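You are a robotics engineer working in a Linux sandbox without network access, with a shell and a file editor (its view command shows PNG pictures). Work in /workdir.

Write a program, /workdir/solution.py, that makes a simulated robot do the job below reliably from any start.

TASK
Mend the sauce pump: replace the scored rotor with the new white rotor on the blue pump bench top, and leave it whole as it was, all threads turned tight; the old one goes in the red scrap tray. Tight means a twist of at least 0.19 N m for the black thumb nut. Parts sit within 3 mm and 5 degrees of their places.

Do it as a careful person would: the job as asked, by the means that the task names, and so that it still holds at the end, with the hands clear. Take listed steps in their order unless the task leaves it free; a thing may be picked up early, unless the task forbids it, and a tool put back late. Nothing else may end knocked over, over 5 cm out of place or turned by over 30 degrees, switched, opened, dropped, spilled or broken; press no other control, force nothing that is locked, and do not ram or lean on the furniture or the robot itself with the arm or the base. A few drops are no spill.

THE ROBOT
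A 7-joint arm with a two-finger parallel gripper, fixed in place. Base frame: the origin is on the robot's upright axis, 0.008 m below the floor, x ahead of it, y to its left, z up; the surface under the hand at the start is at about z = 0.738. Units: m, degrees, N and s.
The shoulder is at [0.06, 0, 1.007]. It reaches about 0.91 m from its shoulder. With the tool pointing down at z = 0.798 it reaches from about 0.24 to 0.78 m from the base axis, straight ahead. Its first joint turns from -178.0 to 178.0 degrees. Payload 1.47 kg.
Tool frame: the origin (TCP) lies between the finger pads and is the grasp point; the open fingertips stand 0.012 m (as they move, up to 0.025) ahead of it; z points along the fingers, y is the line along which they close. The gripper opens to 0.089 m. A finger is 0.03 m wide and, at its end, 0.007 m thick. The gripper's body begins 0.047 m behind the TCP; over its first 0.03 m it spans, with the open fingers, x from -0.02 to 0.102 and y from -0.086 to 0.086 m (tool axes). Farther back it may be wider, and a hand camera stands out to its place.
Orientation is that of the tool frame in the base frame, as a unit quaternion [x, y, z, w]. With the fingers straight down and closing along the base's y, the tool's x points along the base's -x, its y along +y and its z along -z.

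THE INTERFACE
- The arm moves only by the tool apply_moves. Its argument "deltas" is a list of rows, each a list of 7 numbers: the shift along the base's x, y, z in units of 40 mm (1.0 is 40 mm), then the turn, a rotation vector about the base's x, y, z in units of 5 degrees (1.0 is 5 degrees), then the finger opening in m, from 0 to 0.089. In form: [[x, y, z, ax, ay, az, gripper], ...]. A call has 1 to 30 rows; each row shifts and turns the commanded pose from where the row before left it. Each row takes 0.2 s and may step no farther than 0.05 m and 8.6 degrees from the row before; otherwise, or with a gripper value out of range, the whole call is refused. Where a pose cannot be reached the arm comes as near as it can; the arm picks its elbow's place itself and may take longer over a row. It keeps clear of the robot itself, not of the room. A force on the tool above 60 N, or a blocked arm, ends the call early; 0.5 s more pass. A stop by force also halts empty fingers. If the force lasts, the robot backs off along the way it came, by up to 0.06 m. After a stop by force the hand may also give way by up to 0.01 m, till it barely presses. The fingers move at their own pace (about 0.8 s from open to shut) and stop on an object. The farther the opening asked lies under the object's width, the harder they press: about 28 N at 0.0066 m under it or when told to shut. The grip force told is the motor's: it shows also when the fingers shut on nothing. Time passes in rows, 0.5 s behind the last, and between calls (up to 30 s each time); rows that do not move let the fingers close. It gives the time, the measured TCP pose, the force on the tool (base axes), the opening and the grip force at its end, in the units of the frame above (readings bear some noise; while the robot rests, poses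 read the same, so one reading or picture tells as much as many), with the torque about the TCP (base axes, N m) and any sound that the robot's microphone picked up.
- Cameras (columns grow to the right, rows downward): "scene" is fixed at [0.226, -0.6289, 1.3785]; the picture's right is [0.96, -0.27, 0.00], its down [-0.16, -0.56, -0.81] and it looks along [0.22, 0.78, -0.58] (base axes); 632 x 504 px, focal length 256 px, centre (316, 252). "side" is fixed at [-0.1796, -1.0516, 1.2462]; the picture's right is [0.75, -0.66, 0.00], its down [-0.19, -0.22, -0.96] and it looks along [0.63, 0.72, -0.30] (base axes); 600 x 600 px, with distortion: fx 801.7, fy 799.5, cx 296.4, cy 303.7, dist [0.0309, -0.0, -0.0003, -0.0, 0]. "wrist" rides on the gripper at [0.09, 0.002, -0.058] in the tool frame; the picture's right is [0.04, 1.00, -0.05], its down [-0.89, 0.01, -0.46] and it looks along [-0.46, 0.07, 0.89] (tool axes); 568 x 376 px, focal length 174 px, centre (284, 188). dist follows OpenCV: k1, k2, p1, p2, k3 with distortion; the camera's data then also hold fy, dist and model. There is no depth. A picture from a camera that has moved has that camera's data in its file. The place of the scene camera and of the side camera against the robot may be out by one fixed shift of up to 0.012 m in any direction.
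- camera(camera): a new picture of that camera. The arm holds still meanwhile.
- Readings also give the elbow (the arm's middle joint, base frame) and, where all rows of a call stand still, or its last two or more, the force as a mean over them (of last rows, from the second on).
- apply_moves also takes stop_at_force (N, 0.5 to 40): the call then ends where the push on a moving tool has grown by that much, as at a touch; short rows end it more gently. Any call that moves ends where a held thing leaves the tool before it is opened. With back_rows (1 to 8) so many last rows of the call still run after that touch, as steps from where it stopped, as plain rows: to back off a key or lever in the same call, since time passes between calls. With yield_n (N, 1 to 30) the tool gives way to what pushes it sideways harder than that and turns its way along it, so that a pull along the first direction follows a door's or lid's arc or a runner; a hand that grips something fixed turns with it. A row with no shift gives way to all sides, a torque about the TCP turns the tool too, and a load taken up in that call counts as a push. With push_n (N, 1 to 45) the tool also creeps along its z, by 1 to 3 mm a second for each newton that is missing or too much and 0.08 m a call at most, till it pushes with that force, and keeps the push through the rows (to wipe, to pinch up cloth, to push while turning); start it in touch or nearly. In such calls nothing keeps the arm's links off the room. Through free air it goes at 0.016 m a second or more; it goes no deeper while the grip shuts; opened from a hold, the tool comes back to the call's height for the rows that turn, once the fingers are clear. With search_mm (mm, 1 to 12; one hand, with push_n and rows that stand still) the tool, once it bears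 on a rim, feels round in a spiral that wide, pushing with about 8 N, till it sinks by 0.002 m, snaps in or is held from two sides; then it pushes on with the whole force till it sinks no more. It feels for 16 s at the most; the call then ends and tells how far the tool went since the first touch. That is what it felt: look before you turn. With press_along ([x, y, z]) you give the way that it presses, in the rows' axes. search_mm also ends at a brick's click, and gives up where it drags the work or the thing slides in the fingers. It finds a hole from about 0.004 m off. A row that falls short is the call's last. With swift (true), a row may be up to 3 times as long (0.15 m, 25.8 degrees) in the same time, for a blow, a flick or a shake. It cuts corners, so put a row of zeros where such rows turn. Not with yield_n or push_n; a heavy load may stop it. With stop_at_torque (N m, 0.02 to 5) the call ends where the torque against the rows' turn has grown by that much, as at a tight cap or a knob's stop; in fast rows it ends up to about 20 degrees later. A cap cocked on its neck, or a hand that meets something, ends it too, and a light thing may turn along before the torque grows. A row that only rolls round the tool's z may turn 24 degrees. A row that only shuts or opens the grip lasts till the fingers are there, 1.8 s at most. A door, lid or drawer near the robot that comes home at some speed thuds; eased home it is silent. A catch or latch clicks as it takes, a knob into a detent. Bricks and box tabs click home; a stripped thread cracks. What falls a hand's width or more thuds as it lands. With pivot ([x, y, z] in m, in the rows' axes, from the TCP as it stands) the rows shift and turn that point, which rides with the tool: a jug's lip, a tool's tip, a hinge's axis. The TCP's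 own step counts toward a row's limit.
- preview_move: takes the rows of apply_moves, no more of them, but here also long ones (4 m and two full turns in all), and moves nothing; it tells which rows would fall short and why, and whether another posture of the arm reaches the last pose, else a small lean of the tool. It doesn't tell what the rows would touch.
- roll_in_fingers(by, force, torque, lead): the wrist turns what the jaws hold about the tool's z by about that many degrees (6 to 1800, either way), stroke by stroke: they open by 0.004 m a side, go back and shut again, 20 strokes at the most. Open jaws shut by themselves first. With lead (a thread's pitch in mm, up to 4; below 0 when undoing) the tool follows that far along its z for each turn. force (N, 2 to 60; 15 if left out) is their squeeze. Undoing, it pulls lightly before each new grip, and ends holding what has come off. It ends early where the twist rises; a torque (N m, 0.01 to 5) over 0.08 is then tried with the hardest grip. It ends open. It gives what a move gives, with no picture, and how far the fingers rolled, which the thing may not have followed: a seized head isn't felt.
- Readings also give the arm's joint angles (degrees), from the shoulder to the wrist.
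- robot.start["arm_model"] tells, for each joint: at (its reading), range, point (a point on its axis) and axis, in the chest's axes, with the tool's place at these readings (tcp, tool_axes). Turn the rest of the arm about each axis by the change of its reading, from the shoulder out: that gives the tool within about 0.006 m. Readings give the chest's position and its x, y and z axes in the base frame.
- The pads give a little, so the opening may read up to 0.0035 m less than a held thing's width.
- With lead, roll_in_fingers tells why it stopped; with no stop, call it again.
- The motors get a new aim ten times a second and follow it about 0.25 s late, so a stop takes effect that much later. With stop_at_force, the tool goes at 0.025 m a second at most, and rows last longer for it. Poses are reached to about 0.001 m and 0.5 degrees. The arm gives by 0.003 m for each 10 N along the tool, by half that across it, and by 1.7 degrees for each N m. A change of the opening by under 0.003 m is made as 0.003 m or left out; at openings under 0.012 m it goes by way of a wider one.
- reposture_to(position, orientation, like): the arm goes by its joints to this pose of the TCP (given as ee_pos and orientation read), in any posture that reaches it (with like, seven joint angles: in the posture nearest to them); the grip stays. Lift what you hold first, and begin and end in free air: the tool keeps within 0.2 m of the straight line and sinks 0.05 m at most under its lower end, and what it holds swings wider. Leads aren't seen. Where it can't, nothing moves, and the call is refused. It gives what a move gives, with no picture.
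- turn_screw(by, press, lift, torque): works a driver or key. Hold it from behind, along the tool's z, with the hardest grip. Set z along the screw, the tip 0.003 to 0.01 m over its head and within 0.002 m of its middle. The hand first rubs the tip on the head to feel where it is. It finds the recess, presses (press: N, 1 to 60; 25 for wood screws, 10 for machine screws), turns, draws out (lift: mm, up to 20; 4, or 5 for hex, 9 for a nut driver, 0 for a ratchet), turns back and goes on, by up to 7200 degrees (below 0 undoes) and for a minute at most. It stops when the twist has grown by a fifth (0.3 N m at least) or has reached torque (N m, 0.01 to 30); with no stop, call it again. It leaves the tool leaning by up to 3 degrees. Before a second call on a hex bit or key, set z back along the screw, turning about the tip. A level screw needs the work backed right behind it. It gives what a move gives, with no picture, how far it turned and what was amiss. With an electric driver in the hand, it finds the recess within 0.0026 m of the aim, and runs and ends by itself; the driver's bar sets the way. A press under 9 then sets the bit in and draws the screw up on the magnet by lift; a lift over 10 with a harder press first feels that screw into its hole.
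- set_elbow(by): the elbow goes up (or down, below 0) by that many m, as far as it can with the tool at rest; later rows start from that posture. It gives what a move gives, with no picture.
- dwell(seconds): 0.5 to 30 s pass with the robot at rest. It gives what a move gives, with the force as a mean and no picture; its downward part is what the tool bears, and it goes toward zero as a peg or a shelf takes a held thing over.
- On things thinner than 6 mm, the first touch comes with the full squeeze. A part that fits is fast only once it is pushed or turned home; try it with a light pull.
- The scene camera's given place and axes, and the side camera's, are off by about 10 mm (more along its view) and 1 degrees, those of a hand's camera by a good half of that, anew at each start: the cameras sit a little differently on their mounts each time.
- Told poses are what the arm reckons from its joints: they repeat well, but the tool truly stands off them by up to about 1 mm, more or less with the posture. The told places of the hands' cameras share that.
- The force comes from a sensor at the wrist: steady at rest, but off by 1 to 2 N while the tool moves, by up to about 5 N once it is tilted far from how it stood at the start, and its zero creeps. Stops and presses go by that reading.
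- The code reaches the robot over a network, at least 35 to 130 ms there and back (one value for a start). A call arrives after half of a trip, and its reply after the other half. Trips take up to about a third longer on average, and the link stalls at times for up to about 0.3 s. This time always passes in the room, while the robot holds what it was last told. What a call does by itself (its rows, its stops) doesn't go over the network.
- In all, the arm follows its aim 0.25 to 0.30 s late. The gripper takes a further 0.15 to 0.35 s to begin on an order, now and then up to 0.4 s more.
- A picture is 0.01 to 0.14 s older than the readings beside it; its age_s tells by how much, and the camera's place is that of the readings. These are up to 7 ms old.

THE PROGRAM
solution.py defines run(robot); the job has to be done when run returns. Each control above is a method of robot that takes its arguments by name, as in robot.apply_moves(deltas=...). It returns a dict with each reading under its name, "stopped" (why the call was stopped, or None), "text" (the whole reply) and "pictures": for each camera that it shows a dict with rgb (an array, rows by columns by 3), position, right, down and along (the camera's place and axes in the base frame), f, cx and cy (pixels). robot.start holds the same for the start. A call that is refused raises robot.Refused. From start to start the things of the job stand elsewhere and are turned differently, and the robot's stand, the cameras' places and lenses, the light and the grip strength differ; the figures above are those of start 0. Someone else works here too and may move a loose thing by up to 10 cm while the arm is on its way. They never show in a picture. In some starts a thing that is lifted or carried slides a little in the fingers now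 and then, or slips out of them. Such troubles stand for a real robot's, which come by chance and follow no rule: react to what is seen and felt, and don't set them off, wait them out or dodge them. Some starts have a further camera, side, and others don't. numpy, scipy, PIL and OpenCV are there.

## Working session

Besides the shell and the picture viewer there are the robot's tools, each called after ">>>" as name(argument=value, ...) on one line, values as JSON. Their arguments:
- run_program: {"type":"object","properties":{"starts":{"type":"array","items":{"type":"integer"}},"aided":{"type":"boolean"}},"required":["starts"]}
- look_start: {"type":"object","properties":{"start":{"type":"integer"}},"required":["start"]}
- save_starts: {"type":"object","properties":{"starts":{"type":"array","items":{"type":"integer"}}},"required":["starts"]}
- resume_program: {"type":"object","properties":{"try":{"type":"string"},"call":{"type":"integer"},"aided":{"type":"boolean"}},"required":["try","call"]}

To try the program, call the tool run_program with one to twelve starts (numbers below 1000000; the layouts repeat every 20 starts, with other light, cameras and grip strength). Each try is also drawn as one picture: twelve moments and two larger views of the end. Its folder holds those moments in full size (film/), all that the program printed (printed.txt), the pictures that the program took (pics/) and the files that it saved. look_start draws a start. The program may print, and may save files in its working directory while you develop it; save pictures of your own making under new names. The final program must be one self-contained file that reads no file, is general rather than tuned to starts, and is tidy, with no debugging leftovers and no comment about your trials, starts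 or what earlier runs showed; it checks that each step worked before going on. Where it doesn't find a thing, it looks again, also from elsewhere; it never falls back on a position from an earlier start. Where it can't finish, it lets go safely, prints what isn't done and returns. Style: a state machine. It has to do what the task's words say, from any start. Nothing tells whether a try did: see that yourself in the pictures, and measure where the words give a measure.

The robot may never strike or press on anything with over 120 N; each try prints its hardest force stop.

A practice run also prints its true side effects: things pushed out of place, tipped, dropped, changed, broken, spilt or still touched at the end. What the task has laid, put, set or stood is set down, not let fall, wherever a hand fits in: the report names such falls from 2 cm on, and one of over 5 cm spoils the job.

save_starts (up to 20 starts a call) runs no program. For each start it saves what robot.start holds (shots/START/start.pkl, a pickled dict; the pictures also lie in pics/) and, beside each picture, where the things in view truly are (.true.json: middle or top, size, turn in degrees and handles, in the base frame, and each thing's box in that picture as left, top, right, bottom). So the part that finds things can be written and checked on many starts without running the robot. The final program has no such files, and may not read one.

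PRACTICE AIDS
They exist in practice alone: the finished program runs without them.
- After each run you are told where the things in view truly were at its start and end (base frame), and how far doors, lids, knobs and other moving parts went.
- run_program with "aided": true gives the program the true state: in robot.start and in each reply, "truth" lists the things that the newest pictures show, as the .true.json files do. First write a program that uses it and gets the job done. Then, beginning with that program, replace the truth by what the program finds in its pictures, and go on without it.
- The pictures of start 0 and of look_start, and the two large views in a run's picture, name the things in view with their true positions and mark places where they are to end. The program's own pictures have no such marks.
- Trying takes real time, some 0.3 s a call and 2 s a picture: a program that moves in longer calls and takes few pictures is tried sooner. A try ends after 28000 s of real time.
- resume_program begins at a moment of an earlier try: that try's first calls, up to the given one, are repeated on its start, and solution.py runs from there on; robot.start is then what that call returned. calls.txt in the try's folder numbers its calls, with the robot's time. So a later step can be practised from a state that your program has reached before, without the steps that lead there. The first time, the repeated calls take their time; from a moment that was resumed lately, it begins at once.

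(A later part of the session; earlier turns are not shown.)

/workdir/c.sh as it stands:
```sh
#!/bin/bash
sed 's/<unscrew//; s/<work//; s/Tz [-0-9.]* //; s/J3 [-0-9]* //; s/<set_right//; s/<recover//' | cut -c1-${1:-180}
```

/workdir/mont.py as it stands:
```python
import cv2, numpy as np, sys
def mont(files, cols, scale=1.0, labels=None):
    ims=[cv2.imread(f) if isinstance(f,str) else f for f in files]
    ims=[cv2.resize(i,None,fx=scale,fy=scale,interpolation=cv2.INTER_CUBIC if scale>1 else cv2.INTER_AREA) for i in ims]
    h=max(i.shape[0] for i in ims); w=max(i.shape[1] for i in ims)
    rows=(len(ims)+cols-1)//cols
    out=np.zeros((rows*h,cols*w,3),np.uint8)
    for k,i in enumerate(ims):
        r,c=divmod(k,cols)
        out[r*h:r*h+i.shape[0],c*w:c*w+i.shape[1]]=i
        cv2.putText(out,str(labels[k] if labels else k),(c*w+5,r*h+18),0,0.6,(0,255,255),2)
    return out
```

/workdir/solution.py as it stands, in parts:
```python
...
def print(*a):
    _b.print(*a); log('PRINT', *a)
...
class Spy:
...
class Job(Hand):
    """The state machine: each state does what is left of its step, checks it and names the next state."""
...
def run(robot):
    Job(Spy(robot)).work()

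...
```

```bash
cd /workdir && cat src/d_shapes.py; cat src/x_rand.py; cat lab.py; cat sh.py
```

```text
def is_blue(rgb):
    return (rgb[..., 2] > 1.45 * rgb[..., 0] + 4) & (rgb[..., 1] > rgb[..., 0])


def is_warm(rgb):
    return rgb[..., 0] > 1.4 * rgb[..., 1:].min(-1) + 4


def is_red(rgb):
    return is_warm(rgb) & (rgb[..., 1] - rgb[..., 2] < 0.29 * (rgb[..., 0] - rgb[..., 2]))


def is_brown(rgb):
    return is_warm(rgb) & ~is_red(rgb)


def is_grey(rgb):
    return ~(is_blue(rgb) | is_warm(rgb))


def is_dark(rgb):
    return (rgb.max(-1) < 150) & (rgb.max(-1) < 1.6 * rgb.min(-1) + 10)


def is_white(rgb):
    return is_grey(rgb) & (rgb.max(-1) > 80)


# ---------------------------------------------------------------- the parts as the camera sees them

def ring(corners, count):
    """Evenly spaced points and outward normals of a closed, anticlockwise outline."""
    closed = np.vstack([corners, corners[:1]])
    run = np.concatenate([[0], np.cumsum(np.linalg.norm(np.diff(closed, axis=0), axis=1))])

    def along(distance):
        return np.column_stack([np.interp(distance % run[-1], run, closed[:, axis]) for axis in (0, 1)])

    marks = (np.arange(count) + 0.5) * run[-1] / count
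    tangents = along(marks + 0.0005) - along(marks - 0.0005)
    tangents /= np.linalg.norm(tangents, axis=1, keepdims=True)
    return np.pad(along(marks), ((0, 0), (0, 1))), np.column_stack([tangents[:, 1], -tangents[:, 0], 0 * marks])


def hull_of_circles(*circles):
    """Outline of a band drawn tight round circles given as (x, y, radius)."""
    x, y, radius = np.array(circles, float).T
    normals = np.array([heading(angle)[:2] for angle in np.arange(0.5, 360, 1.0)])
    outer = np.argmax(normals @ np.array([x, y]) + radius, axis=1)
    return np.column_stack([x[outer], y[outer]]) + normals * radius[outer, None]


def circle(radius, x=0.0):
    return hull_of_circles((x, 0, radius))


def rounded_box(length, width, radius):
    return hull_of_circles(*[(x * (length / 2 - radius), y * (width / 2 - radius), radius)
                             for x in (-1, 1) for y in (-1, 1)])


def two_lobes():
    quarter = np.array([(33.6, 0), (33.2, 3.5), (32.4, 6.9), (30.7, 10.0), (28.5, 12.7), (25.7, 14.9), (22.3, 16.2),
                        (20.2, 16.4), (17.9, 15.9), (13.8, 13.8), (11.5, 12.8), (8.6, 11.9), (5.0, 11.2)]) / 1000
    half = np.vstack([quarter, [(0, 0.011)], quarter[:0:-1] * [-1, 1]])
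    return np.vstack([half, -half])


class Shape:
    """An upright part: the edges that show against their surroundings, and spots of its own colour.

    A rim is (outline, points on it, colour mix that is higher inside, depth of the edge seen where
    the wall faces away from the camera, depth where it faces the camera). Depths count from the top.
    """

    def __init__(self, name, height, symmetry, colour, spots, rims):
        self.name, self.height, self.symmetry, self.colour = name, height, symmetry, colour
        self.spots = np.array(spots, float)
        rings = [ring(outline, count) for outline, count, *_ in rims]
        self.points, self.normals = (np.vstack(part) for part in zip(*rings))
        counts = [rim[1] for rim in rims]
        self.tones, self.far, self.near = (np.repeat([rim[k] for rim in rims], counts, axis=0) for k in (2, 3, 4))
        self.radius = np.linalg.norm(self.points, axis=1).max()

    def outline(self, eye, keep=slice(None)):
        """The edge points that show from an eye; both are in the part's own frame."""
        points = self.points[keep]
        facing = ((eye[..., None, :] - points) * self.normals[keep]).sum(-1) > 0
        return points - np.where(facing, self.near[keep], self.far[keep])[..., None] * UP


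def on_its_side(shape):
    """The shape of a part that lies on its rim or its lobes, with its axis along x."""
    profile = np.abs(shape.points[np.linalg.norm(shape.points, axis=1) > 0.01])
    profile = profile[np.argsort(profile[:, 0])]
    length, height = 2 * profile[:, :2].max(0)
    spots = [(x * shape.height, y * length, -0.2 * height) for x in (-0.2, 0.2) for y in (-0.25, 0, 0.25)]
    lying = Shape(shape.name, height, 180, shape.colour, spots,
                  [(rounded_box(shape.height, length, 0.001), 40, shape.tones[0], 0, 0)])
    bulge = np.maximum(np.interp(np.abs(lying.points[:, 1]), profile[:, 0], profile[:, 1]), 0.1 * height)
    lying.far, lying.near = height / 2 - bulge, height / 2 + bulge
    return lying


STUD = 0.084  # from the middle of the pump to each stud
DARKER, REDDER, LESS_BLUE, BLUER = (0, -0.35, -0.65), (0.7, -0.5, -0.2), (0.8, 0, -0.55), (-0.8, 0, 0.55)
AROUND = [heading(angle) for angle in range(0, 360, 45)]
LOBE_SPOTS = [(x, y, 0) for x in (-0.024, -0.016, 0.016, 0.024) for y in (-0.007, 0.007)]
SQUARE_BORE = (rounded_box(0.0122, 0.0122, 0.0003), 16, DARKER, 0, 0)

NUT = Shape("thumb nut", 0.018, 0, is_dark, 0.009 * np.array(AROUND),
            [(circle(0.01435), 40, DARKER, 0, 0.0125), (circle(0.0048), 16, DARKER, 0, 0)])
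CAP = Shape("red cap", 0.014, 0, is_red, 0.007 * np.array(AROUND),
            [(circle(0.0124), 40, (0.4, -0.6, -0.3), 0.0003, 0.0137)])
ROTOR = Shape("white rotor", 0.030, 180, is_white, LOBE_SPOTS,
              [(two_lobes(), 64, (0.8, 0, -0.2), 0, 0), SQUARE_BORE])
SCORED = Shape("scored rotor", 0.030, 180, is_brown, LOBE_SPOTS,
               [(two_lobes(), 64, (0.9, 0, -0.4), 0, 0), SQUARE_BORE])
COVER = Shape("cover", 0.020, 180, is_grey, [(x, y, -0.014) for x in (-0.06, 0.06) for y in (-0.012, 0.012)],
              [(hull_of_circles((-0.084, 0, 0.014), (-0.023, 0, 0.046), (0.023, 0, 0.046), (0.084, 0, 0.014)),
                96, LESS_BLUE, 0.015, 0.015)])
TRAY = Shape("scrap tray", 0.030, 180, is_red, [(x, y, -0.01) for x in (-0.055, 0, 0.055) for y in (-0.042, 0.042)],
             [(rounded_box(0.150, 0.115, 0.012), 64, REDDER, 0, 0.015)])
LYING = {shape: on_its_side(shape) for shape in (NUT, CAP, ROTOR, SCORED)}


@dataclass
class Pose:
    """Where a part is: the middle of its top, its axes, and how well its edges matched the picture."""
    top: np.ndarray
    axes: np.ndarray = field(default_factory=lambda: np.eye(3))
    match: float = 0.0

    @property
    def yaw(self):
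        return bearing(self.axes[:, 0])

    @property
    def tilt(self):
        return float(np.degrees(np.arccos(min(self.axes[2, 2], 1.0))))

    def carry(self, points):
        return self.top + points @ self.axes.T

    def facing(self, other):
        """This pose or the same turned end for end, whichever points more like another."""
        return self if abs(wrap(self.yaw - other.yaw)) <= 90 else replace(self, axes=self.axes * [-1, -1, 1])

    def moved(self, step):
        """Shifted along its own axes by step[:3] mm and turned about them by step[3:] degrees."""
        return Pose(self.top + self.axes @ step[:3] / 1000, self.axes @ turn_matrix(step[3:]))


def upright(top, yaw=0.0):
    return Pose(np.array(top, float), turn_matrix(yaw * UP))


class Edges:
    """The picture's edges next to a part's outline, each found along the outline's normal."""

    def __init__(self, view, shape, pose, reach):
        self.view = view
        points = shape.outline((view.place - pose.top) @ pose.axes)
        pixels = view.project(pose.carry(points))
        tangents = view.project(pose.carry(points + 0.0005 * np.cross(UP, shape.normals))) - pixels
        normals = np.column_stack([-tangents[:, 1], tangents[:, 0]])
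        normals /= np.linalg.norm(normals, axis=1, keepdims=True) + 1e-9
        along = np.column_stack([normals[:, 1], -normals[:, 0]])
        offsets = np.arange(-reach - 2, reach + 2.01, 0.5)
        lines = pixels[:, None] + offsets[:, None] * normals[:, None]
        colours = sum(view.sample(view.rgb, lines + side * along[:, None]) for side in (-0.8, 0, 0.8)) / 3
        drop, light_drop = (-2 * ndimage.gaussian_filter1d((levels * shape.tones[:, None]).sum(-1), 1.5, order=1)
                            for levels in (colours, colours ** 2))
        peaks = (drop > np.roll(drop, 1, 1)) & (drop >= np.roll(drop, -1, 1)) & (np.abs(offsets) <= reach)
        liking = np.where(peaks, np.sqrt(np.maximum(drop, 0)) * np.exp(-0.5 * (offsets / reach) ** 2), 0)
        best = liking.argmax(1)
        peak, offset = drop[np.arange(len(best)), best], offsets[best]
        for _ in range(4):  # lenses blur light, not grey levels: the edge lies where the light drops most
            pull = np.maximum(light_drop, 1e-6) * np.exp(-0.5 * ((offsets - offset[:, None]) / 0.7) ** 2)
            offset = (pull * offsets).sum(1) / pull.sum(1)
        self.shown = view.sample(view.clear, pixels[None])[0] > 0.99
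        found = self.shown & (liking.max(1) > 0) & (peak > 2.0)
        self.points, self.normals = points[found], normals[found]
        self.pixels = pixels[found] + offset[found, None] * self.normals
        self.weights = np.sqrt(np.minimum(peak[found] / 10, 1))

    def misses(self, pose):
        return ((self.view.project(pose.carry(self.points)) - self.pixels) * self.normals).sum(1)

    def match(self, pose):
        """The share of the outline that lies on an edge; at least half of it has to be in view."""
        hits = np.abs(self.misses(pose)) < 0.9
        return float((hits * self.weights).sum() / max(self.shown.sum(), len(self.shown) / 2))


def settle(residuals, leeway, start=None):
    """Robust least squares; the leeway tells how far each unknown may stray from zero."""
    leeway = np.asarray(leeway, float)
    free = leeway > 0

    def spread(values):
        full = np.zeros(len(leeway))
        full[free] = values
        return full

    def cost(values):
        misses = residuals(spread(values))
        return np.concatenate([np.sign(misses) * np.sqrt(np.log1p((misses / 0.5) ** 2)), values / leeway[free]])

    first = np.zeros(free.sum()) if start is None else start[free]
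    return spread(least_squares(cost, first, x_scale=np.minimum(leeway[free], 1), max_nfev=25).x)


def fit_views(views, shape, pose, leeway):
    """Moves a part until its outline lies on the edges in some pictures; the best two of them count."""
    step = np.zeros(6)
    for reach in (4, 2.5, 1.5):
        found = [Edges(view, shape, pose.moved(step), reach) for view in views]
        step = settle(lambda trial: np.concatenate([edges.misses(pose.moved(trial)) * edges.weights
                                                    for edges in found]), leeway, step)
    pose = pose.moved(step)
    return replace(pose, match=np.mean(sorted(Edges(view, shape, pose, 2.5).match(pose) for view in views)[-2:]))


def fit(view, shape, pose):
    """Fits a part to one picture, keeping it level and at its height."""
    return fit_views([view], shape, pose, (10, 10, 0, 0, 0, 15 if shape.symmetry else 0))


def fit_height(view, shape, pose, guesses):
    """Moves a part along its own axis alone, starting from several guesses of how far."""
    return max((fit_views([view], shape, replace(pose, top=pose.carry(guess * UP)), (0, 0, 4, 0, 0, 0))
                for guess in guesses), key=lambda seen: seen.match)


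def scan(view, shape, centre, reach, count=4):
    """The likeliest poses of an upright part whose top lies at the centre's height, within a reach."""
    step = max(0.0025, shape.radius / 12, reach / 130)
    grid = level_grid(centre, reach, step)
    colours, shown = view.colours(grid)
    likely = ndimage.uniform_filter((shape.colour(colours) & shown) * 1.0, int(shape.radius / step) | 1) > 0.4
    if reach > 0.1:
        likely &= ndimage.uniform_filter(is_blue(colours) * 1.0, int(0.16 / step)) > 0.05
    likely &= np.linalg.norm(grid - centre, axis=-1) <= reach
    tops = grid[likely][:30000]
    if not len(tops):
        return []
    keep = slice(None, None, max(1, len(shape.points) // 20))
    yaws = np.arange(0, shape.symmetry or 1, 12)
    scores = []
    for yaw in yaws:
        axes = turn_matrix(yaw * UP)
        points = tops[:, None] + shape.outline((view.place - tops) @ axes, keep) @ axes.T
        across = 1.2 * step * shape.normals[keep] @ axes.T
        (inner, inner_shown), (outer, outer_shown) = view.colours(points - across), view.colours(points + across)
        contrast = ((inner - outer) * shape.tones[keep]).sum(-1) / (0.3 * (inner + outer).mean(-1) + 5)
        scores.append((np.clip(contrast, -1, 1) * inner_shown * outer_shown).mean(-1))
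    best_yaws, scores = yaws[np.argmax(scores, 0)], np.max(scores, 0)
    poses = []
    while len(poses) < count and scores.max() > 0.1:
        best = scores.argmax()
        poses.append(replace(upright(tops[best], best_yaws[best]), match=scores[best]))
        scores[np.linalg.norm(tops - tops[best], axis=1) < shape.radius] = 0
    return poses


def coloured(view, shape, pose):
    colours, shown = view.colours(pose.carry(shape.spots)[None])
    return (shape.colour(colours) & shown).sum() >= max(0.7 * shown.sum(), 3)


def find(view, shape, centre, reach, least=0.6, count=4):
    """All well-matching poses of a part near a place, the best first."""
    poses = [fit(view, shape, pose) for pose in scan(view, shape, centre, reach, count)]
    return sorted((pose for pose in poses if pose.match >= least and coloured(view, shape, pose)),
                  key=lambda pose: -pose.match)


def find_in_space(views, shape, regions):
    """Poses of a part at whatever height, from pairs of pictures. A region is (centre, reach)."""
    sightings = [(view, pose) for view in views for centre, reach in regions
                 for pose in find(view, shape, centre + shape.height * UP, reach, least=0.35, count=6)]
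    tops, poses = [], []
    for (view, pose), (other, other_pose) in combinations(sorted(sightings, key=lambda seen: -seen[1].match), 2):
        rays = np.column_stack([pose.top - view.place, other.place - other_pose.top])
        shares = np.linalg.lstsq(rays, other.place - view.place, rcond=None)[0]
        top = view.place + shares[0] * rays[:, 0]
        meet = np.abs(shares - 1).max() < 0.25 and np.linalg.norm(rays @ shares + view.place - other.place) < 0.006
        if meet and all(np.linalg.norm(top - old) > 0.008 for old in tops):
            tops.append(top)
            poses.append(fit_views(views, shape, replace(pose, top=top), (5, 5, 5, 1.5, 1.5, 15 if shape.symmetry else 0)))
    return poses


def find_cover_askew(views, seat):
    """Poses of a cover that lies on the pump, where the studs may tilt it to either side."""
    guesses = [seat.moved(np.array([x, y, 4 + 8 * abs(np.sign(y)), -19 * np.sign(y), 0, 0]))
               for x, y in product(range(-36, 37, 12), range(-32, 33, 8))]
    return [fit_views(views, COVER, guess, (10, 10, 10, 8, 8, 15)) for guess in guesses]


def find_pump(view, centre, reach):
    """The pump as the pair of thumb nuts: the point midway between their tops, and their line."""
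    nuts = [fit(view, NUT, pose) for pose in scan(view, NUT, centre, reach, count=25)]
    nuts = [nut for nut in nuts if nut.match > 0.3 and coloured(view, NUT, nut)]
    pumps = []
    for first, second in combinations(nuts, 2):
        scale = 2 * STUD / max(span(second.top - first.top), 1e-6)
        if abs(scale - 1) * (view.place[2] - centre[2]) > 0.03:
            continue
        ends = [fit(view, NUT, upright(view.place + scale * (nut.top - view.place))) for nut in (first, second)]
        pump = upright((ends[0].top + ends[1].top) / 2, bearing(ends[1].top - ends[0].top))
        colours, shown = view.colours(pump.carry(COVER.spots * [0.7, 1, 0.7])[None])
        if (is_grey(colours) & shown).mean() > 0.7:
            pumps.append(replace(pump, match=min(end.match for end in ends)))
    return max((pump for pump in pumps if pump.match > 0.4), key=lambda pump: pump.match, default=None)


def calibrate(views, pump):
    """Finds the camera's mount, the pump and its nuts from views taken with the hand rolled round.

    The camera's height on the hand cannot be told from these views; it is held as given.
    """
    level = np.linalg.svd((UP @ views[0].told_axes)[None])[2][1:]
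    leeway = np.array([8, 8, 1.5, 1.5, 1.5, 20, 20, 20, 10, 2])

    def unpack(values):
        mount = np.concatenate([values[:2] @ level / 1000, values[2:5]])
        for view in views:
            view.remount(mount)
        middle = pump.moved(np.array([*values[5:8], 0, 0, values[8]]))
        return mount, middle, [middle.moved(side * np.array([1000 * STUD, 0, values[9], 0, 0, 0])) for side in (-1, 1)]

    values = np.zeros(len(leeway))
    sightings = [(view, index, view.project(pose.top)) for index, nut in enumerate(unpack(values)[2]) for view in views
                 for pose in find(view, NUT, nut.top, 0.03, least=0.35, count=3)[:1]]
    if min(sum(index == k for _, index, _ in sightings) for k in (0, 1)) < 3:
        return None

    def centre_misses(trial):
        nuts = unpack(trial)[2]
        return np.concatenate([view.project(nuts[index].top) - pixel for view, index, pixel in sightings]
                              + [trial / leeway / 2])

    def edge_misses(trial):
        nuts = unpack(trial)[2]
        return np.concatenate([edges.misses(nuts[index]) * edges.weights for index, edges in found])

    values = least_squares(centre_misses, values, loss="soft_l1").x
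    for reach in (3, 2, 1.5):
        found = [(index, Edges(view, NUT, nut, reach)) for index, nut in enumerate(unpack(values)[2]) for view in views]
        values = settle(edge_misses, leeway, values)
    mount, middle, nuts = unpack(values)
    match = min(np.median([edges.match(nuts[k]) for index, edges in found if index == k]) for k in (0, 1))
    return (mount, middle, nuts) if match > 0.5 else None



import random as _random
class Dropper(Spy):
    job = None; cur = None; left = None; drops = 0; rnd = None
    def apply_moves(s, deltas, **k):
        call = Spy.__getattr__(s, 'apply_moves'); job = s.job; part = job.held if job else None
        if s.rnd is None: s.rnd = _random.Random(str(s.start['ee_pos']) + str(s.start['force']) + SEED); s.chosen = s.rnd.sample(range(2, 15), 2); s.holds = 0
        if part is None or part.seated:
            s.cur = None; return call(deltas=deltas, **k)
        if s.cur is not job.hold:
            s.cur = job.hold
            s.holds += 1; s.left = s.rnd.uniform(1.0, 7) if s.holds in s.chosen else None
        if s.left is not None and 'push_n' not in k:
            n = int(s.left / 0.2); s.left -= 0.2 * len(deltas) + 0.7
            if s.left < 0:
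                s.left = None; s.drops += 1; w = part.width + 0.003
                rows = [r[:6] + [w if i >= n else r[6]] for i, r in enumerate(deltas[:n + 4])][:27]
                rows += [[0, 0, 0, 0, 0, 0, w]] * max(0, 3 - sum(r[6] == w for r in rows))
                call(deltas=rows, **k)
                rep = call(deltas=[[0, 0, 0, 0, 0, 0, 0.0]] * 2)
                job.arm.reading = rep
                print('DROP', part.shape.name, ((job.arm.position - job.pump.top) @ job.pump.axes * 1000).round())
                return {**rep, 'stopped': 'the held thing left the tool'}
        return call(deltas=deltas, **k)


SEED = 'a'
def run(robot):
    spy = Dropper(robot); spy.job = Job(spy); spy.job.work()
import pickle,glob,json,sys,cv2,numpy as np,os
from mont import mont
_src=''.join(open(f'/workdir/src/{n}').read() for n in ['a_head.py','b_arm.py','c_view.py','d_shapes.py'] if os.path.exists(f'/workdir/src/{n}'))
exec(_src)
np.set_printoptions(suppress=True,linewidth=200,precision=4)
def load(run,i): return pickle.load(open(f'runs/{run}/p_{i:03d}.pkl' if isinstance(i,int) else f'runs/{run}/p_{i}.pkl','rb'))
def hand(d): return (np.array(d['ee_pos']),Rotation.from_quat(d['orientation']).as_matrix(),d['opening'])
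def view(d,mount=np.zeros(6)): return View(d,mount,hand(d) if d.get('camera','wrist')=='wrist' else None)
def tr(d,name): return [t for t in d['truth'] if t['name']==name]
def bgr(v): return np.ascontiguousarray(np.clip(v,0,255).astype(np.uint8)[:,:,::-1])
def show(ims,cols,sc=1,labels=None): cv2.imwrite('v/a.png',mont(ims,cols,sc,labels))
def draw(v,shape,pose,im=None,sc=1,col=(0,255,0)):
    px=v.project(pose.carry(shape.outline((v.place-pose.top)@pose.axes)))
    for p in px: cv2.circle(im,tuple(int(round(q)) for q in (p+.5)*sc-.5),1,col,-1)
    return im
def crop(v,shape,pose,size=200,r=None):
    px=v.project(pose.carry(shape.outline((v.place-pose.top)@pose.axes))); c=(px.min(0)+px.max(0))/2; r=r or np.abs(px-c).max()*1.35
    s=size/2/r; M=np.array([[s,0,size/2-s*c[0]],[0,s,size/2-s*c[1]]])
    im=cv2.warpAffine(bgr(255*(v.rgb/255)**.75),M,(size,size),flags=cv2.INTER_CUBIC)
    for p in px: cv2.circle(im,tuple(int(round(q)) for q in M@[*p,1]),1,(0,255,0),-1)
    return im
def runs(pre): return sorted(os.path.basename(r) for p in pre.split(',') for r in glob.glob(f'runs/{p}_start*'))
import re
def mount_of(r):
    t=open(f'runs/{r}/log.txt').read(); return np.array(eval(re.search(r'MOUNT (.*)',t).group(1)))
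def bench_of(r):
    t=open(f'runs/{r}/log.txt').read(); return float(re.search(r'MEASURE (\S+) -?0',t).group(1))
def pics(r,where):
    out=[]
    for f in sorted(glob.glob(f'runs/{r}/p_*.pkl')):
        d=pickle.load(open(f,'rb'))
        if re.search(where,d['where']): d['n']=int(f[-7:-4]); out.append(d)
    return out
NAMES={'black thumb nut':NUT,'red rotor cap':CAP,'pump cover':COVER,'white rotor':ROTOR,'scored rotor':SCORED}
ABOVE={NUT:.0095,CAP:.013,COVER:.0125,ROTOR:.01,SCORED:.01}
def held_truth(d):
    p,R,_=hand(d); t=min([t for t in d['truth'] if t['name'] in NAMES],key=lambda t:np.linalg.norm(np.array(t['centre'])-p)); return t,NAMES[t['name']]
# sh.py out scale cols spec...   spec = run:idx,idx  ; optional env BOX
import sys,pickle,os,cv2
from mont import *
sc=float(sys.argv[1]); cols=int(sys.argv[2]); ims=[];lab=[]
box=[int(v) for v in os.environ.get('BOX','0,0,2000,2000').split(',')]
for spec in sys.argv[3:]:
    r,ix=spec.split(':')
    for i in ix.split(','):
        ims.append(pickle.load(open(f'runs/{r}/p_{int(i):03d}.pkl','rb'))['rgb'][box[1]:box[3],box[0]:box[2],::-1].copy()); lab.append(r.split('start')[1]+':'+i)
cv2.imwrite('v/a.png',mont(ims,cols,sc,lab))
```

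```bash
cd /workdir && cat > final.py <<'EOF'
import re,ast,sys
src=''.join(open(f'/workdir/src/{n}.py').read() for n in 'a_head b_arm c_view d_shapes e_bench f_hand g_job'.split())
lines=[l for l in src.split('\n') if not re.search(r'\blog\(',l)]
src='\n'.join(lines).replace('Job(Spy(robot))','Job(robot)')
src=re.sub(r'\n{4,}','\n\n\n',src).rstrip()+'\n'
open('/workdir/solution.py','w').write(src)
tree=ast.parse(src)
# unused names
words=re.findall(r'[A-Za-z_]\w*',src)
from collections import Counter
c=Counter(words)
for n in ast.walk(tree):
    name=None
    if isinstance(n,(ast.FunctionDef,ast.ClassDef)): name=n.name
    elif isinstance(n,ast.Name) and isinstance(n.ctx,ast.Store): name=n.id
    elif isinstance(n,ast.alias): name=n.asname or n.name
    elif isinstance(n,ast.arg): name=n.arg
    if name and c[name]<2: print('unused',name,getattr(n,'lineno',''))
for i,l in enumerate(src.split('\n'),1):
    if len(l)>120: print('long',i,len(l))
print(len(src.split('\n')),'lines')
EOF
python final.py; ls runs | tail -15; grep -E "STATE|HUNT|STRAY|WAY|PRINT" runs/024_start102/log.txt | tail -60 | cut -c1-200
```

```text
unused on_level 280
unused survey 1266
unused unscrew 1359
unused lift_cover 1366
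unused inspect 1372
unused pull_caps 1394
unused scrap_old 1414
unused fit_rotors 1475
unused fit_caps 1482
unused fit_cover 1501
unused start_nuts 1512
unused tighten_nuts 1531
unused recover 1572
unused BLUER 409
long 235 121
long 594 123
1611 lines
023_start94
023_start95
023_start96
024_start100
024_start101
024_start102
024_start103
024_start104
024_start105
024_start106
024_start107
024_start108
024_start97
024_start98
024_start99
WAY (345, 0) 4471 [0. 0. 0.]
HUNT True [0.5748 0.4044 0.8387] 0.88 [(True, 0.7), (False, 0.53)]
STRAY True [-49.  28. 114.] 0.0
WAY (165, 0) 4471 [0. 0. 0.]
HUNT True [0.5749 0.4043 0.8383] 0.82 [(True, 0.71), (False, 0.53)]
STRAY True [-50.  28. 115.] 8.537736462515939e-07
WAY (120, 0) 4850 [0. 0. 0.]
HUNT True [0.5748 0.4043 0.8385] 0.85 [(True, 0.67), (False, 0.59)]
HUNT True [0.575  0.4046 0.838 ] 0.8 [(True, 0.69), (False, 0.55)]
STRAY True [-50.  28. 115.] 8.537736462515939e-07
WAY (300, 0) 4850 [0. 0. 0.]
HUNT True [0.5749 0.4043 0.8384] 0.86 [(True, 0.71), (False, 0.58)]
STRAY True [-50.  28. 115.] 0.0
WAY (30, 0) 6654 [0. 0. 0.]
HUNT True [0.5749 0.4041 0.8389] 0.82 [(True, 0.7), (False, 0.56)]
STRAY True [-49.  28. 115.] 0.0
WAY (210, 0) 6650 [0. 0. 0.]
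PRINT Could not get over a failed step: the thumb nut could not be got back.
STATE RECOVER
HUNT True [0.5749 0.4042 0.8383] 0.83 [(True, 0.71), (False, 0.61)]
STRAY True [-50.  28. 115.] 8.537736462515939e-07
WAY (345, 0) 4471 [0. 0. 0.]
HUNT True [0.575  0.4042 0.839 ] 0.86 [(True, 0.71), (False, 0.6)]
STRAY True [-50.  28. 115.] 0.0
WAY (165, 0) 4470 [0. 0. 0.]
HUNT True [0.5749 0.4042 0.8386] 0.84 [(True, 0.7), (False, 0.64)]
STRAY True [-50.  28. 115.] 0.0
WAY (120, 0) 4870 [0. 0. 0.]
HUNT True [0.5749 0.404  0.8386] 0.84 [(True, 0.71), (False, 0.64)]
STRAY True [-50.  28. 115.] 0.0
WAY (300, 0) 4860 [0. 0. 0.]
HUNT True [0.575  0.4043 0.8386] 0.85 [(True, 0.71), (False, 0.69)]
STRAY True [-50.  28. 115.] 8.537736462515939e-07
WAY (30, 0) 6654 [0. 0. 0.]
HUNT True [0.5749 0.404  0.8388] 0.83 [(True, 0.67), (False, 0.53)]
HUNT True [0.5749 0.4044 0.8379] 0.81 [(True, 0.72), (False, 0.66)]
STRAY True [-50.  28. 114.] 8.537736462515939e-07
WAY (210, 0) 6650 [0. 0. 0.]
PRINT Could not get over a failed step: the thumb nut could not be got back.
STATE RECOVER
HUNT True [0.5749 0.4044 0.8388] 0.86 [(True, 0.69), (False, 0.65)]
STRAY True [-50.  28. 115.] 0.0
WAY (345, 0) 4471 [0. 0. 0.]
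HUNT True [0.575  0.4042 0.8387] 0.86 [(True, 0.7), (False, 0.57)]
STRAY True [-50.  28. 115.] 8.537736462515939e-07
WAY (165, 0) 4471 [0. 0. 0.]
HUNT True [0.5749 0.4041 0.8384] 0.83 [(True, 0.69), (False, 0.62)]
STRAY True [-50.  28. 115.] 0.0
WAY (120, 0) 4850 [0. 0. 0.]
HUNT True [0.5747 0.4043 0.8386] 0.86 [(True, 0.71), (False, 0.62)]
STRAY True [-50.  28. 115.] 0.0
WAY (300, 0) 4850 [0. 0. 0.]
HUNT True [0.575  0.4042 0.839 ] 0.84 [(True, 0.69), (False, 0.66)]
STRAY True [-50.  28. 115.] 8.537736462515939e-07
WAY (30, 0) 6654 [0. 0. 0.]
HUNT True [0.575  0.404  0.8389] 0.86 [(True, 0.7), (False, 0.62)]
STRAY True [-50.  28. 115.] 0.0
WAY (210, 0) 6650 [0. 0. 0.]
PRINT Could not get over a failed step: the thumb nut could not be got back.
PRINT Not done: take the thumb nuts off; take the cover off; tell which rotor is scored; pull the red caps off; put the scored rotor in the scrap tray; fit the new rotor; press the red caps on; put th
```

```bash
cd /workdir && grep -nE "STATE|HUNT|STRAY|WAY|PRINT" runs/024_start98/log.txt | tail -42 | cut -c1-200
```

```text
222:PRINT Could not pull the red caps off: the red cap slipped out of the fingers.
225:STATE RECOVER
240:HUNT True [0.4286 0.3378 0.7427] 1.0 [(True, 1.0), (False, 0.57)]
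241:STRAY True [  30. -150.   14.] 0.0
242:STATE PULL_CAPS
256:STATE PULL_CAPS
257:STATE SCRAP_OLD
274:STATE SCRAP_OLD
278:STATE FIT_ROTORS
281:WAY (180, 0) 0 [0. 0. 0.]
302:STATE FIT_CAPS
305:WAY (180, 0) 4 [0. 0. 0.]
342:STATE FIT_CAPS
345:WAY (0, 0) 1 [0. 0. 0.]
377:STATE FIT_CAPS
378:STATE FIT_COVER
381:WAY (0, 0) 0 [0. 0. 0.]
409:STATE START_NUTS
412:WAY (15, 0) 1 [0. 0. 0.]
419:WAY (330, 0) 3 [0. 0. 0.]
426:WAY (60, 0) 0 [0. 0. 0.]
433:WAY (150, 0) 0 [0. 0. 0.]
440:WAY (105, 0) 0 [0. 0. 0.]
444:PRINT Could not start the thumb nuts on their studs: the fingers do not get round the thumb nut.
447:STATE RECOVER
462:HUNT True [0.4032 0.6211 0.7417] 0.94 [(True, 0.93), (False, 0.72), (False, 0.71)]
463:STRAY True [-182.   39.   18.] 0.0
466:WAY (0, 0) 2 [0. 0. 0.]
477:WAY (180, -17) 0 [ -0. -17.   0.]
515:HUNT True [0.3073 0.5445 0.7458] 0.99 [(True, 0.99), (False, 0.65)]
516:STRAY True [-200.  -83.   18.] 0.0
519:WAY (180, 0) 0 [0. 0. 0.]
527:STATE START_NUTS
532:WAY (180, 0) 0 [0. 0. 0.]
554:STATE START_NUTS
558:WAY (0, 0) 0 [0. 0. 0.]
580:STATE START_NUTS
581:STATE TIGHTEN_NUTS
636:STATE TIGHTEN_NUTS
698:STATE TIGHTEN_NUTS
700:STATE CHECK
712:PRINT The pump is mended.
```

```bash
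cd /workdir && sed -n 405,466p runs/024_start98/log.txt | ./c.sh 170; grep -n -E "PRINT|STRAY" runs/024_start98/log.txt
```

```text
#335 t611 shift<feel<fit_cover [509.1 467.9 872.7] F [0.1 0.2 0.2] op 0.0/18 yaw -43.3 lean 0.2 J7 -86  
#336 t613 shift<lower<feel<fit_cover [509.3 467.9 869.9] F [0.3 0.3 0.8] op 0.0/22 yaw -43.3 lean 0.2 J7 -86 {'stop_at_force': 2.0} stopped in row 10: the force on the to
COVERHOME 0.2
#337 t614 go<rise<count_seated<fit_cover [509.5 467.7 897.4] F [0.2 0.2 0.4] op 0.0/18 yaw -43.3 lean 0.1 J7 -86  
STATE START_NUTS
#338 t617 go<travel<look_down<locate [331.8 552.8 918.7] F [-0.3  0.2  0.1] op 88.4/0 yaw -116.1 lean 0.1 J7 1  
#339 PIC 57 look<look_down<locate<approach
WAY (15, 0) 1 [0. 0. 0.]
#340 t619 go<travel<reach_round<approach [402.4 621.3 896.5] F [ 0.1  0.  -0.2] op 55.6/0 yaw -118.0 lean 2.6 J7 0  
#341 t621 go<reach_round<approach<approach_upright [402.5 621.7 811.8] F [ 0.2  0.2 -0.2] op 55.6/0 yaw -118.4 lean 0.3 J7 1  
#342 PIC 58 look<reach_round<approach<approach_upright
#343 t623 go<rise<travel<look_down [402.3 621.3 896.4] F [ 0.   0.4 -0.2] op 55.6/0 yaw -118.4 lean 3.0 J7 0  
#344 t625 go<travel<look_down<locate [378.5 578.7 920.1] F [ 0.   0.  -0.1] op 88.8/0 yaw -118.9 lean 0.1 J7 1  
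#345 PIC 59 look<look_down<locate<approach
WAY (330, 0) 3 [0. 0. 0.]
#346 t627 go<travel<reach_round<approach [403.2 621.6 897.5] F [ 0.4 -0.2 -0.3] op 55.6/0 yaw -163.4 lean 3.0 J7 44  
#347 t629 go<reach_round<approach<approach_upright [403.6 621.4 811.3] F [ 0.3  0.2 -0.3] op 55.6/0 yaw -163.4 lean 0.2 J7 44  
#348 PIC 60 look<reach_round<approach<approach_upright
#349 t630 go<rise<travel<look_down [403.6 620.8 896.7] F [ 0.3  0.2 -0.3] op 55.6/0 yaw -163.3 lean 3.1 J7 44  
#350 t632 go<travel<look_down<locate [379.4 577.5 918.9] F [0.2 0.  0.1] op 88.8/0 yaw -118.8 lean 0.2 J7 0  
#351 PIC 61 look<look_down<locate<approach
WAY (60, 0) 0 [0. 0. 0.]
#352 t635 go<travel<reach_round<approach [404.7 621.3 897.5] F [0.1 0.  0.4] op 44.0/0 yaw -73.3 lean 3.0 J7 -43  
#353 t636 go<reach_round<approach<approach_upright [404.3 622.1 812.1] F [-0.1  0.1 -0.4] op 44.0/0 yaw -73.2 lean 0.3 J7 -43  
#354 PIC 62 look<reach_round<approach<approach_upright
#355 t638 go<rise<travel<look_down [403.5 621.6 896.3] F [ 0.   0.1 -0.2] op 44.0/0 yaw -73.2 lean 2.9 J7 -43  
#356 t641 go<travel<look_down<locate [379.4 577.7 918.8] F [-0.1 -0.1  0.1] op 88.8/0 yaw -119.0 lean 0.1 J7 1  
#357 PIC 63 look<look_down<locate<approach
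WAY (150, 0) 0 [0. 0. 0.]
#358 t646 go<travel<reach_round<approach [404.2 620.7 895.6] F [-0.1  0.  -0.1] op 44.0/0 yaw 16.8 lean 3.0 J7 -128  
#359 t648 go<reach_round<approach<approach_upright [403.4 621.6 811.6] F [ 0.2  0.2 -0.4] op 44.0/0 yaw 16.8 lean 0.4 J7 -128  
#360 PIC 64 look<reach_round<approach<approach_upright
#361 t649 go<rise<travel<look_down [403.4 621.4 895.6] F [-0.1  0.6 -0.5] op 44.0/0 yaw 16.8 lean 2.8 J7 -128  
#362 t654 go<travel<look_down<locate [379.7 578.3 920. ] F [ 0.   0.1 -0. ] op 88.8/0 yaw -118.9 lean 0.1 J7 1  
#363 PIC 65 look<look_down<locate<approach
WAY (105, 0) 0 [0. 0. 0.]
#364 t658 go<travel<reach_round<approach [402.4 622.6 898. ] F [ 0.2  0.  -0.2] op 44.4/0 yaw -28.1 lean 2.9 J7 -86  
#365 t659 go<reach_round<approach<approach_upright [403.  621.7 811.8] F [ 0.   0.2 -0.3] op 44.4/0 yaw -28.2 lean 0.1 J7 -85  
#366 PIC 66 look<reach_round<approach<approach_upright
PRINT Could not start the thumb nuts on their studs: the fingers do not get round the thumb nut.
#367 PIC 67 look
DEV
STATE RECOVER
#368 t662 shift<let_go [403.2 622.2 842.3] F [-0.2  0.3 -0.1] op 44.4/0 yaw -28.2 lean 0.1 J7 -86 {'stop_at_force': 20} 
#369 t663 go<rise<let_go [402.1 622.  897.5] F [ 0.   0.2 -0.2] op 44.4/0 yaw -28.1 lean 2.8 J7 -85  
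#370 t665 go<travel<sight<hunt [379.  577.4 969.2] F [-0.1 -0.1  0.2] op 88.4/0 yaw -4.2 lean 0.1 J7 -108  
#371 PIC 68 look<sight<hunt<retrieve
#372 t669 go<travel<sight<hunt [379.3 577.3 969.1] F [0.2 0.1 0.1] op 88.4/0 yaw -118.9 lean 0.1 J7 2  
#373 PIC 69 look<sight<hunt<retrieve
#374 t673 go<travel<sight<hunt [379.4 577.3 968.6] F [0.1 0.1 0.1] op 88.4/0 yaw 126.1 lean 0.1 J7 110  
#375 PIC 70 look<sight<hunt<retrieve
#376 t678 go<travel<sight<hunt [378.5 578.  919.5] F [ 0.1  0.1 -0.2] op 88.4/0 yaw 126.1 lean 0.1 J7 110  
#377 PIC 71 look<sight<hunt<retrieve
#378 t682 go<travel<sight<hunt [378.6 577.4 918.8] F [0.  0.  0.2] op 88.4/0 yaw -118.9 lean 0.1 J7 1  
#379 PIC 72 look<sight<hunt<retrieve
#380 t687 go<travel<sight<hunt [378.4 577.9 919.3] F [-0.  -0.   0.2] op 88.4/0 yaw -3.7 lean 0.2 J7 -107  
#381 PIC 73 look<sight<hunt<retrieve
HUNT True [0.4032 0.6211 0.7417] 0.94 [(True, 0.93), (False, 0.72), (False, 0.71)]
STRAY True [-182.   39.   18.] 0.0
#382 t692 go<travel<look_down<locate [378.9 577.9 919.3] F [-0.   0.1  0.1] op 88.4/0 yaw -118.8 lean 0.0 J7 2  
#383 PIC 74 look<look_down<locate<approach
WAY (0, 0) 2 [0. 0. 0.]
87:PRINT DROP thumb nut [-177.  -16.   68.]
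90:PRINT Could not take the thumb nuts off: the thumb nut slipped out of the fingers.
109:STRAY True [-99. 105.  18.] 0.0
219:PRINT DROP red cap [  44. -150.   67.]
222:PRINT Could not pull the red caps off: the red cap slipped out of the fingers.
241:STRAY True [  30. -150.   14.] 0.0
444:PRINT Could not start the thumb nuts on their studs: the fingers do not get round the thumb nut.
463:STRAY True [-182.   39.   18.] 0.0
516:STRAY True [-200.  -83.   18.] 0.0
712:PRINT The pump is mended.
```

```bash
cd /workdir && grep -n -A9 "^WAY" runs/024_start102/log.txt | head -75 | grep -v -E "sight|PIC" | ./c.sh 220
```

```text
108:WAY (345, 0) 4471 [0. 0. 0.]
109-#94 t179 go<travel<reach_round<retrieve [574.4 405.  890.1] F [ 0.1 -0.1  0.3] op 55.6/0 yaw 165.1 lean 0.3 J7 56  
110-#95 t180 go<reach_round<retrieve [575.1 404.5 901.1] F [ 0.  -0.4  0.3] op 55.6/0 yaw 165.1 lean 0.1 J7 56  
111-#96 t181 go<reach_round<retrieve [575.3 403.6 892. ] F [-0.2 -0.1  0.7] op 55.6/0 yaw 165.1 lean 0.0 J7 56  
112-#97 t183 shift<reach_round<retrieve [575.1 404.3 861.3] F [-0.3 -0.2  1.3] op 56.0/1 yaw 165.1 lean 0.3 J7 56 {'stop_at_force': 5} stopped in row 9: the force on the tool changed by as much as was asked; the commande
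--
128:WAY (165, 0) 4471 [0. 0. 0.]
129-#111 t217 go<travel<reach_round<retrieve [574.9 404.5 892.7] F [-0.2  0.   0.6] op 55.6/0 yaw -37.1 lean 0.3 J7 -94  
130-#112 t218 go<travel<reach_round<retrieve [574.3 403.6 889.9] F [0.1 0.2 0.5] op 55.6/0 yaw -14.9 lean 0.3 J7 -114  
131-#113 t219 go<reach_round<retrieve [574.7 404.6 901.1] F [-0.  -0.3  0.7] op 55.6/0 yaw -15.1 lean 0.3 J7 -114  
132-#114 t220 go<reach_round<retrieve [575.3 404.4 891.8] F [ 0.3 -0.4  1.3] op 55.6/0 yaw -15.1 lean 0.1 J7 -114  
133-#115 t222 shift<reach_round<retrieve [575.4 403.8 861.3] F [ 0.  -0.3  1.3] op 56.0/0 yaw -15.1 lean 0.2 J7 -113 {'stop_at_force': 5} stopped in row 9: the force on the tool changed by as much as was asked; the comma
--
149:WAY (120, 0) 4860 [0. 0. 0.]
150-#129 t249 go<travel<reach_round<retrieve [575.5 404.7 890.1] F [ 0.2 -0.2  0.7] op 43.9/0 yaw -59.8 lean 0.1 J7 -71  
151-#130 t251 go<reach_round<retrieve [575.5 404.5 902.4] F [ 0.1 -0.2  0.9] op 43.9/0 yaw -59.7 lean 0.1 J7 -71  
152-#131 t251 go<reach_round<retrieve [574.8 404.  892.9] F [0.5 0.1 0.5] op 43.9/0 yaw -59.7 lean 0.1 J7 -71  
153-#132 t254 shift<reach_round<retrieve [575.1 404.3 863. ] F [-0.3 -0.1  1.3] op 43.9/1 yaw -59.7 lean 0.1 J7 -70 {'stop_at_force': 5} stopped in row 9: the force on the tool changed by as much as was asked; the comman
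--
169:WAY (300, 0) 4850 [0. 0. 0.]
170-#146 t286 go<travel<reach_round<retrieve [575.2 404.2 889.8] F [ 0.5 -0.3  0.6] op 44.5/0 yaw 120.0 lean 0.1 J7 98  
171-#147 t287 go<reach_round<retrieve [574.9 403.9 901. ] F [-0.2 -0.6  0.6] op 44.5/0 yaw 120.1 lean 0.1 J7 98  
172-#148 t288 go<reach_round<retrieve [575.4 404.1 890.8] F [-0.1  0.   0.6] op 44.5/0 yaw 120.1 lean 0.1 J7 98  
173-#149 t290 shift<reach_round<retrieve [575.3 405.  859.5] F [-0.1 -0.5  1.5] op 44.5/1 yaw 120.1 lean 0.0 J7 98 {'stop_at_force': 5} stopped in row 9: the force on the tool changed by as much as was asked; the command
--
189:WAY (30, 0) 6654 [0. 0. 0.]
190-#163 t320 go<travel<reach_round<retrieve [575.  404.5 890.2] F [ 0.4 -0.4  0.6] op 43.9/0 yaw -149.9 lean 0.0 J7 13  
191-#164 t321 go<reach_round<retrieve [574.6 404.  901.5] F [0.1 0.1 0.5] op 43.9/0 yaw -149.9 lean 0.0 J7 13  
192-#165 t322 go<reach_round<retrieve [575.  404.1 892.6] F [0.  0.  0.8] op 43.9/0 yaw -149.9 lean 0.0 J7 13  
193-#166 t324 shift<reach_round<retrieve [575.1 404.4 862.9] F [-0.3 -1.   2. ] op 43.9/0 yaw -150.0 lean 0.2 J7 14 {'stop_at_force': 5} stopped in row 9: the force on the tool changed by as much as was asked; the comman
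--
209:WAY (210, 0) 6650 [0. 0. 0.]
210-#180 t359 go<travel<reach_round<retrieve [574.8 403.3 895. ] F [ 0.2 -0.1  0.8] op 43.6/0 yaw -35.9 lean 0.1 J7 -95  
211-#181 t361 go<travel<reach_round<retrieve [574.7 404.1 889.2] F [ 0.  -0.4  0.4] op 43.6/0 yaw 30.3 lean 0.4 J7 -156  
212-#182 t362 go<reach_round<retrieve [574.7 403.9 901.6] F [ 0.  -0.5  0.6] op 43.6/0 yaw 30.1 lean 0.2 J7 -157  
213-#183 t363 go<reach_round<retrieve [575.2 403.9 891.8] F [-0.2 -0.2  0.8] op 43.6/0 yaw 30.1 lean 0.2 J7 -156  
214-#184 t366 shift<reach_round<retrieve [574.8 404.7 863.2] F [-0.7 -0.6  1.5] op 43.6/0 yaw 30.1 lean 0.0 J7 -156 {'stop_at_force': 5} stopped in row 8: the force on the tool changed by as much as was asked; the comman
215-PRINT Could not get over a failed step: the thumb nut could not be got back.
217-DEV
218-STATE RECOVER
--
234:WAY (345, 0) 4471 [0. 0. 0.]
235-#199 t398 go<travel<reach_round<retrieve [575.3 404.6 890. ] F [ 0.  -0.4  0.8] op 56.0/0 yaw 164.8 lean 0.1 J7 56  
236-#200 t400 go<reach_round<retrieve [575.2 404.2 901.6] F [ 0.  -0.6  0.7] op 55.6/0 yaw 164.9 lean 0.1 J7 55  
237-#201 t400 go<reach_round<retrieve [575.4 404.6 892.2] F [ 0.2 -0.4  1. ] op 56.0/0 yaw 164.9 lean 0.2 J7 55  
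238-#202 t403 shift<reach_round<retrieve [574.2 404.7 861.3] F [-0.4 -0.9  1.8] op 56.0/1 yaw 164.9 lean 0.2 J7 56 {'stop_at_force': 5} stopped in row 9: the force on the tool changed by as much as was asked; the command
```

```bash
cd /workdir && sed -n 84,108p runs/024_start102/log.txt | grep -E "PIC|PRINT" | cut -c1-100; python sh.py 1 3 024_start98:57,58,64 024_start102:18,19,20; sed -n 100,128p runs/024_start98/log.txt | ./c.sh 150
```

```text
PRINT DROP thumb nut [-84.  -1. 168.]
PRINT Could not take the thumb nuts off: the thumb nut slipped out of the fingers.
#81 PIC 14 look<work
#83 PIC 15 look<sight<hunt<retrieve
#85 PIC 16 look<sight<hunt<retrieve
#87 PIC 17 look<sight<hunt<retrieve
#89 PIC 18 look<sight<hunt<retrieve
#91 PIC 19 look<sight<hunt<retrieve
#93 PIC 20 look<sight<hunt<retrieve
#88 t163 go<travel<sight<hunt [368.9 578.2 969.2] F [-0.   0.1 -0.2] op 88.8/0 yaw 126.8 lean 0.5 J7 115  
#89 PIC 17 look<sight<hunt<retrieve
#90 t168 go<travel<sight<hunt [450.7 532.3 919. ] F [ 0.  -0.  -0.1] op 88.8/0 yaw 118.9 lean 0.1 J7 113  
#91 PIC 18 look<sight<hunt<retrieve
#92 t173 go<travel<sight<hunt [450.6 532.1 918.9] F [-0.1 -0.2 -0.3] op 88.8/0 yaw -126.3 lean 0.3 J7 5  
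#93 PIC 19 look<sight<hunt<retrieve
#94 t177 go<travel<sight<hunt [450.4 532.  918.9] F [ 0.1  0.1 -0.2] op 88.8/0 yaw -11.6 lean 0.1 J7 -103  
#95 PIC 20 look<sight<hunt<retrieve
HUNT True [0.5091 0.6117 0.742 ] 0.88 [(True, 0.89), (False, 0.68)]
STRAY True [-99. 105.  18.] 0.0
#96 t182 go<travel<look_down<locate [450.1 532.3 919.2] F [ 0.1  0.1 -0.3] op 88.8/0 yaw -126.3 lean 0.2 J7 5  
#97 PIC 21 look<look_down<locate<approach
WAY (60, 0) 4 [ 9. -7.  0.]
#98 t183 go<travel<reach_round<approach [506.  607.1 897.6] F [-0.2 -0.8 -0.5] op 56.0/0 yaw -120.1 lean 12.9 J7 -1  
#99 t185 go<reach_round<approach<approach_upright [505.6 607.5 813.5] F [ 0.3 -0.  -0.6] op 56.0/0 yaw -120.1 lean 10.8 J7 -1  
#100 t186 go<reach_round<approach<approach_upright [505.9 608.2 804.3] F [ 0.4  0.2 -0.3] op 56.0/0 yaw -120.0 lean 11.0 J7 -1  
#101 t189 shift<reach_round<approach<approach_upright [505.8 607.3 758.8] F [ 0.3 -0.1 -0.3] op 56.0/0 yaw -120.1 lean 10.8 J7 -1 {'stop_at_force': 5}
#102 t191 jaws<close_on<approach_upright<collar_is_up [505.8 607.3 758.8] F [ 0.3 -0.2 -0.3] op 30.0/28 yaw -120.1 lean 10.8 J7 -1  
#103 t192 shift<draw_out<approach_upright<collar_is_up [506.1 607.4 773.6] F [-0.2  0.2 -0.6] op 30.0/28 yaw -120.1 lean 10.8 J7 -1 {'stop_at_force': 
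#104 t194 go<rise<travel<hover [505.7 607.6 897.1] F [-0.1  0.1 -0.7] op 30.0/28 yaw -120.0 lean 12.7 J7 -2  
#105 t196 go<travel<hover<park [346.3 583.3 896.3] F [ 0.5 -0.1 -0.4] op 30.0/28 yaw -133.0 lean 0.1 J7 22  
#106 t198 go<hover<park<approach_upright [346.1 584.2 798.9] F [ 0.1  0.1 -0.4] op 30.0/28 yaw -133.1 lean 10.8 J7 28  
#107 PIC 22 look<see_hold<hover<park
HOLD thumb nut [-0.89  0.    4.67] 0.62
#108 t202 shift<lower<set_down<park [346.7 584.2 759. ] F [ 0.1 -0.2  0.4] op 29.6/28 yaw -133.3 lean 10.8 J7 29 {'stop_at_force': 3.0} stopped in row
#109 t203 jaws<release<set_down<park [346.7 584.2 759. ] F [ 0.  -0.   0.1] op 43.6/0 yaw -133.3 lean 10.8 J7 29  
#110 t205 go<rise<set_down<park [346.3 584.3 897.3] F [ 0.2  0.  -0.1] op 43.6/0 yaw -133.2 lean 0.2 J7 22  
#111 t206 go<travel<look_down<locate [332.5 552.  918.8] F [ 0.  -0.2  0. ] op 88.8/0 yaw -116.2 lean 0.2 J7 6  
#112 PIC 23 look<look_down<locate<approach
```

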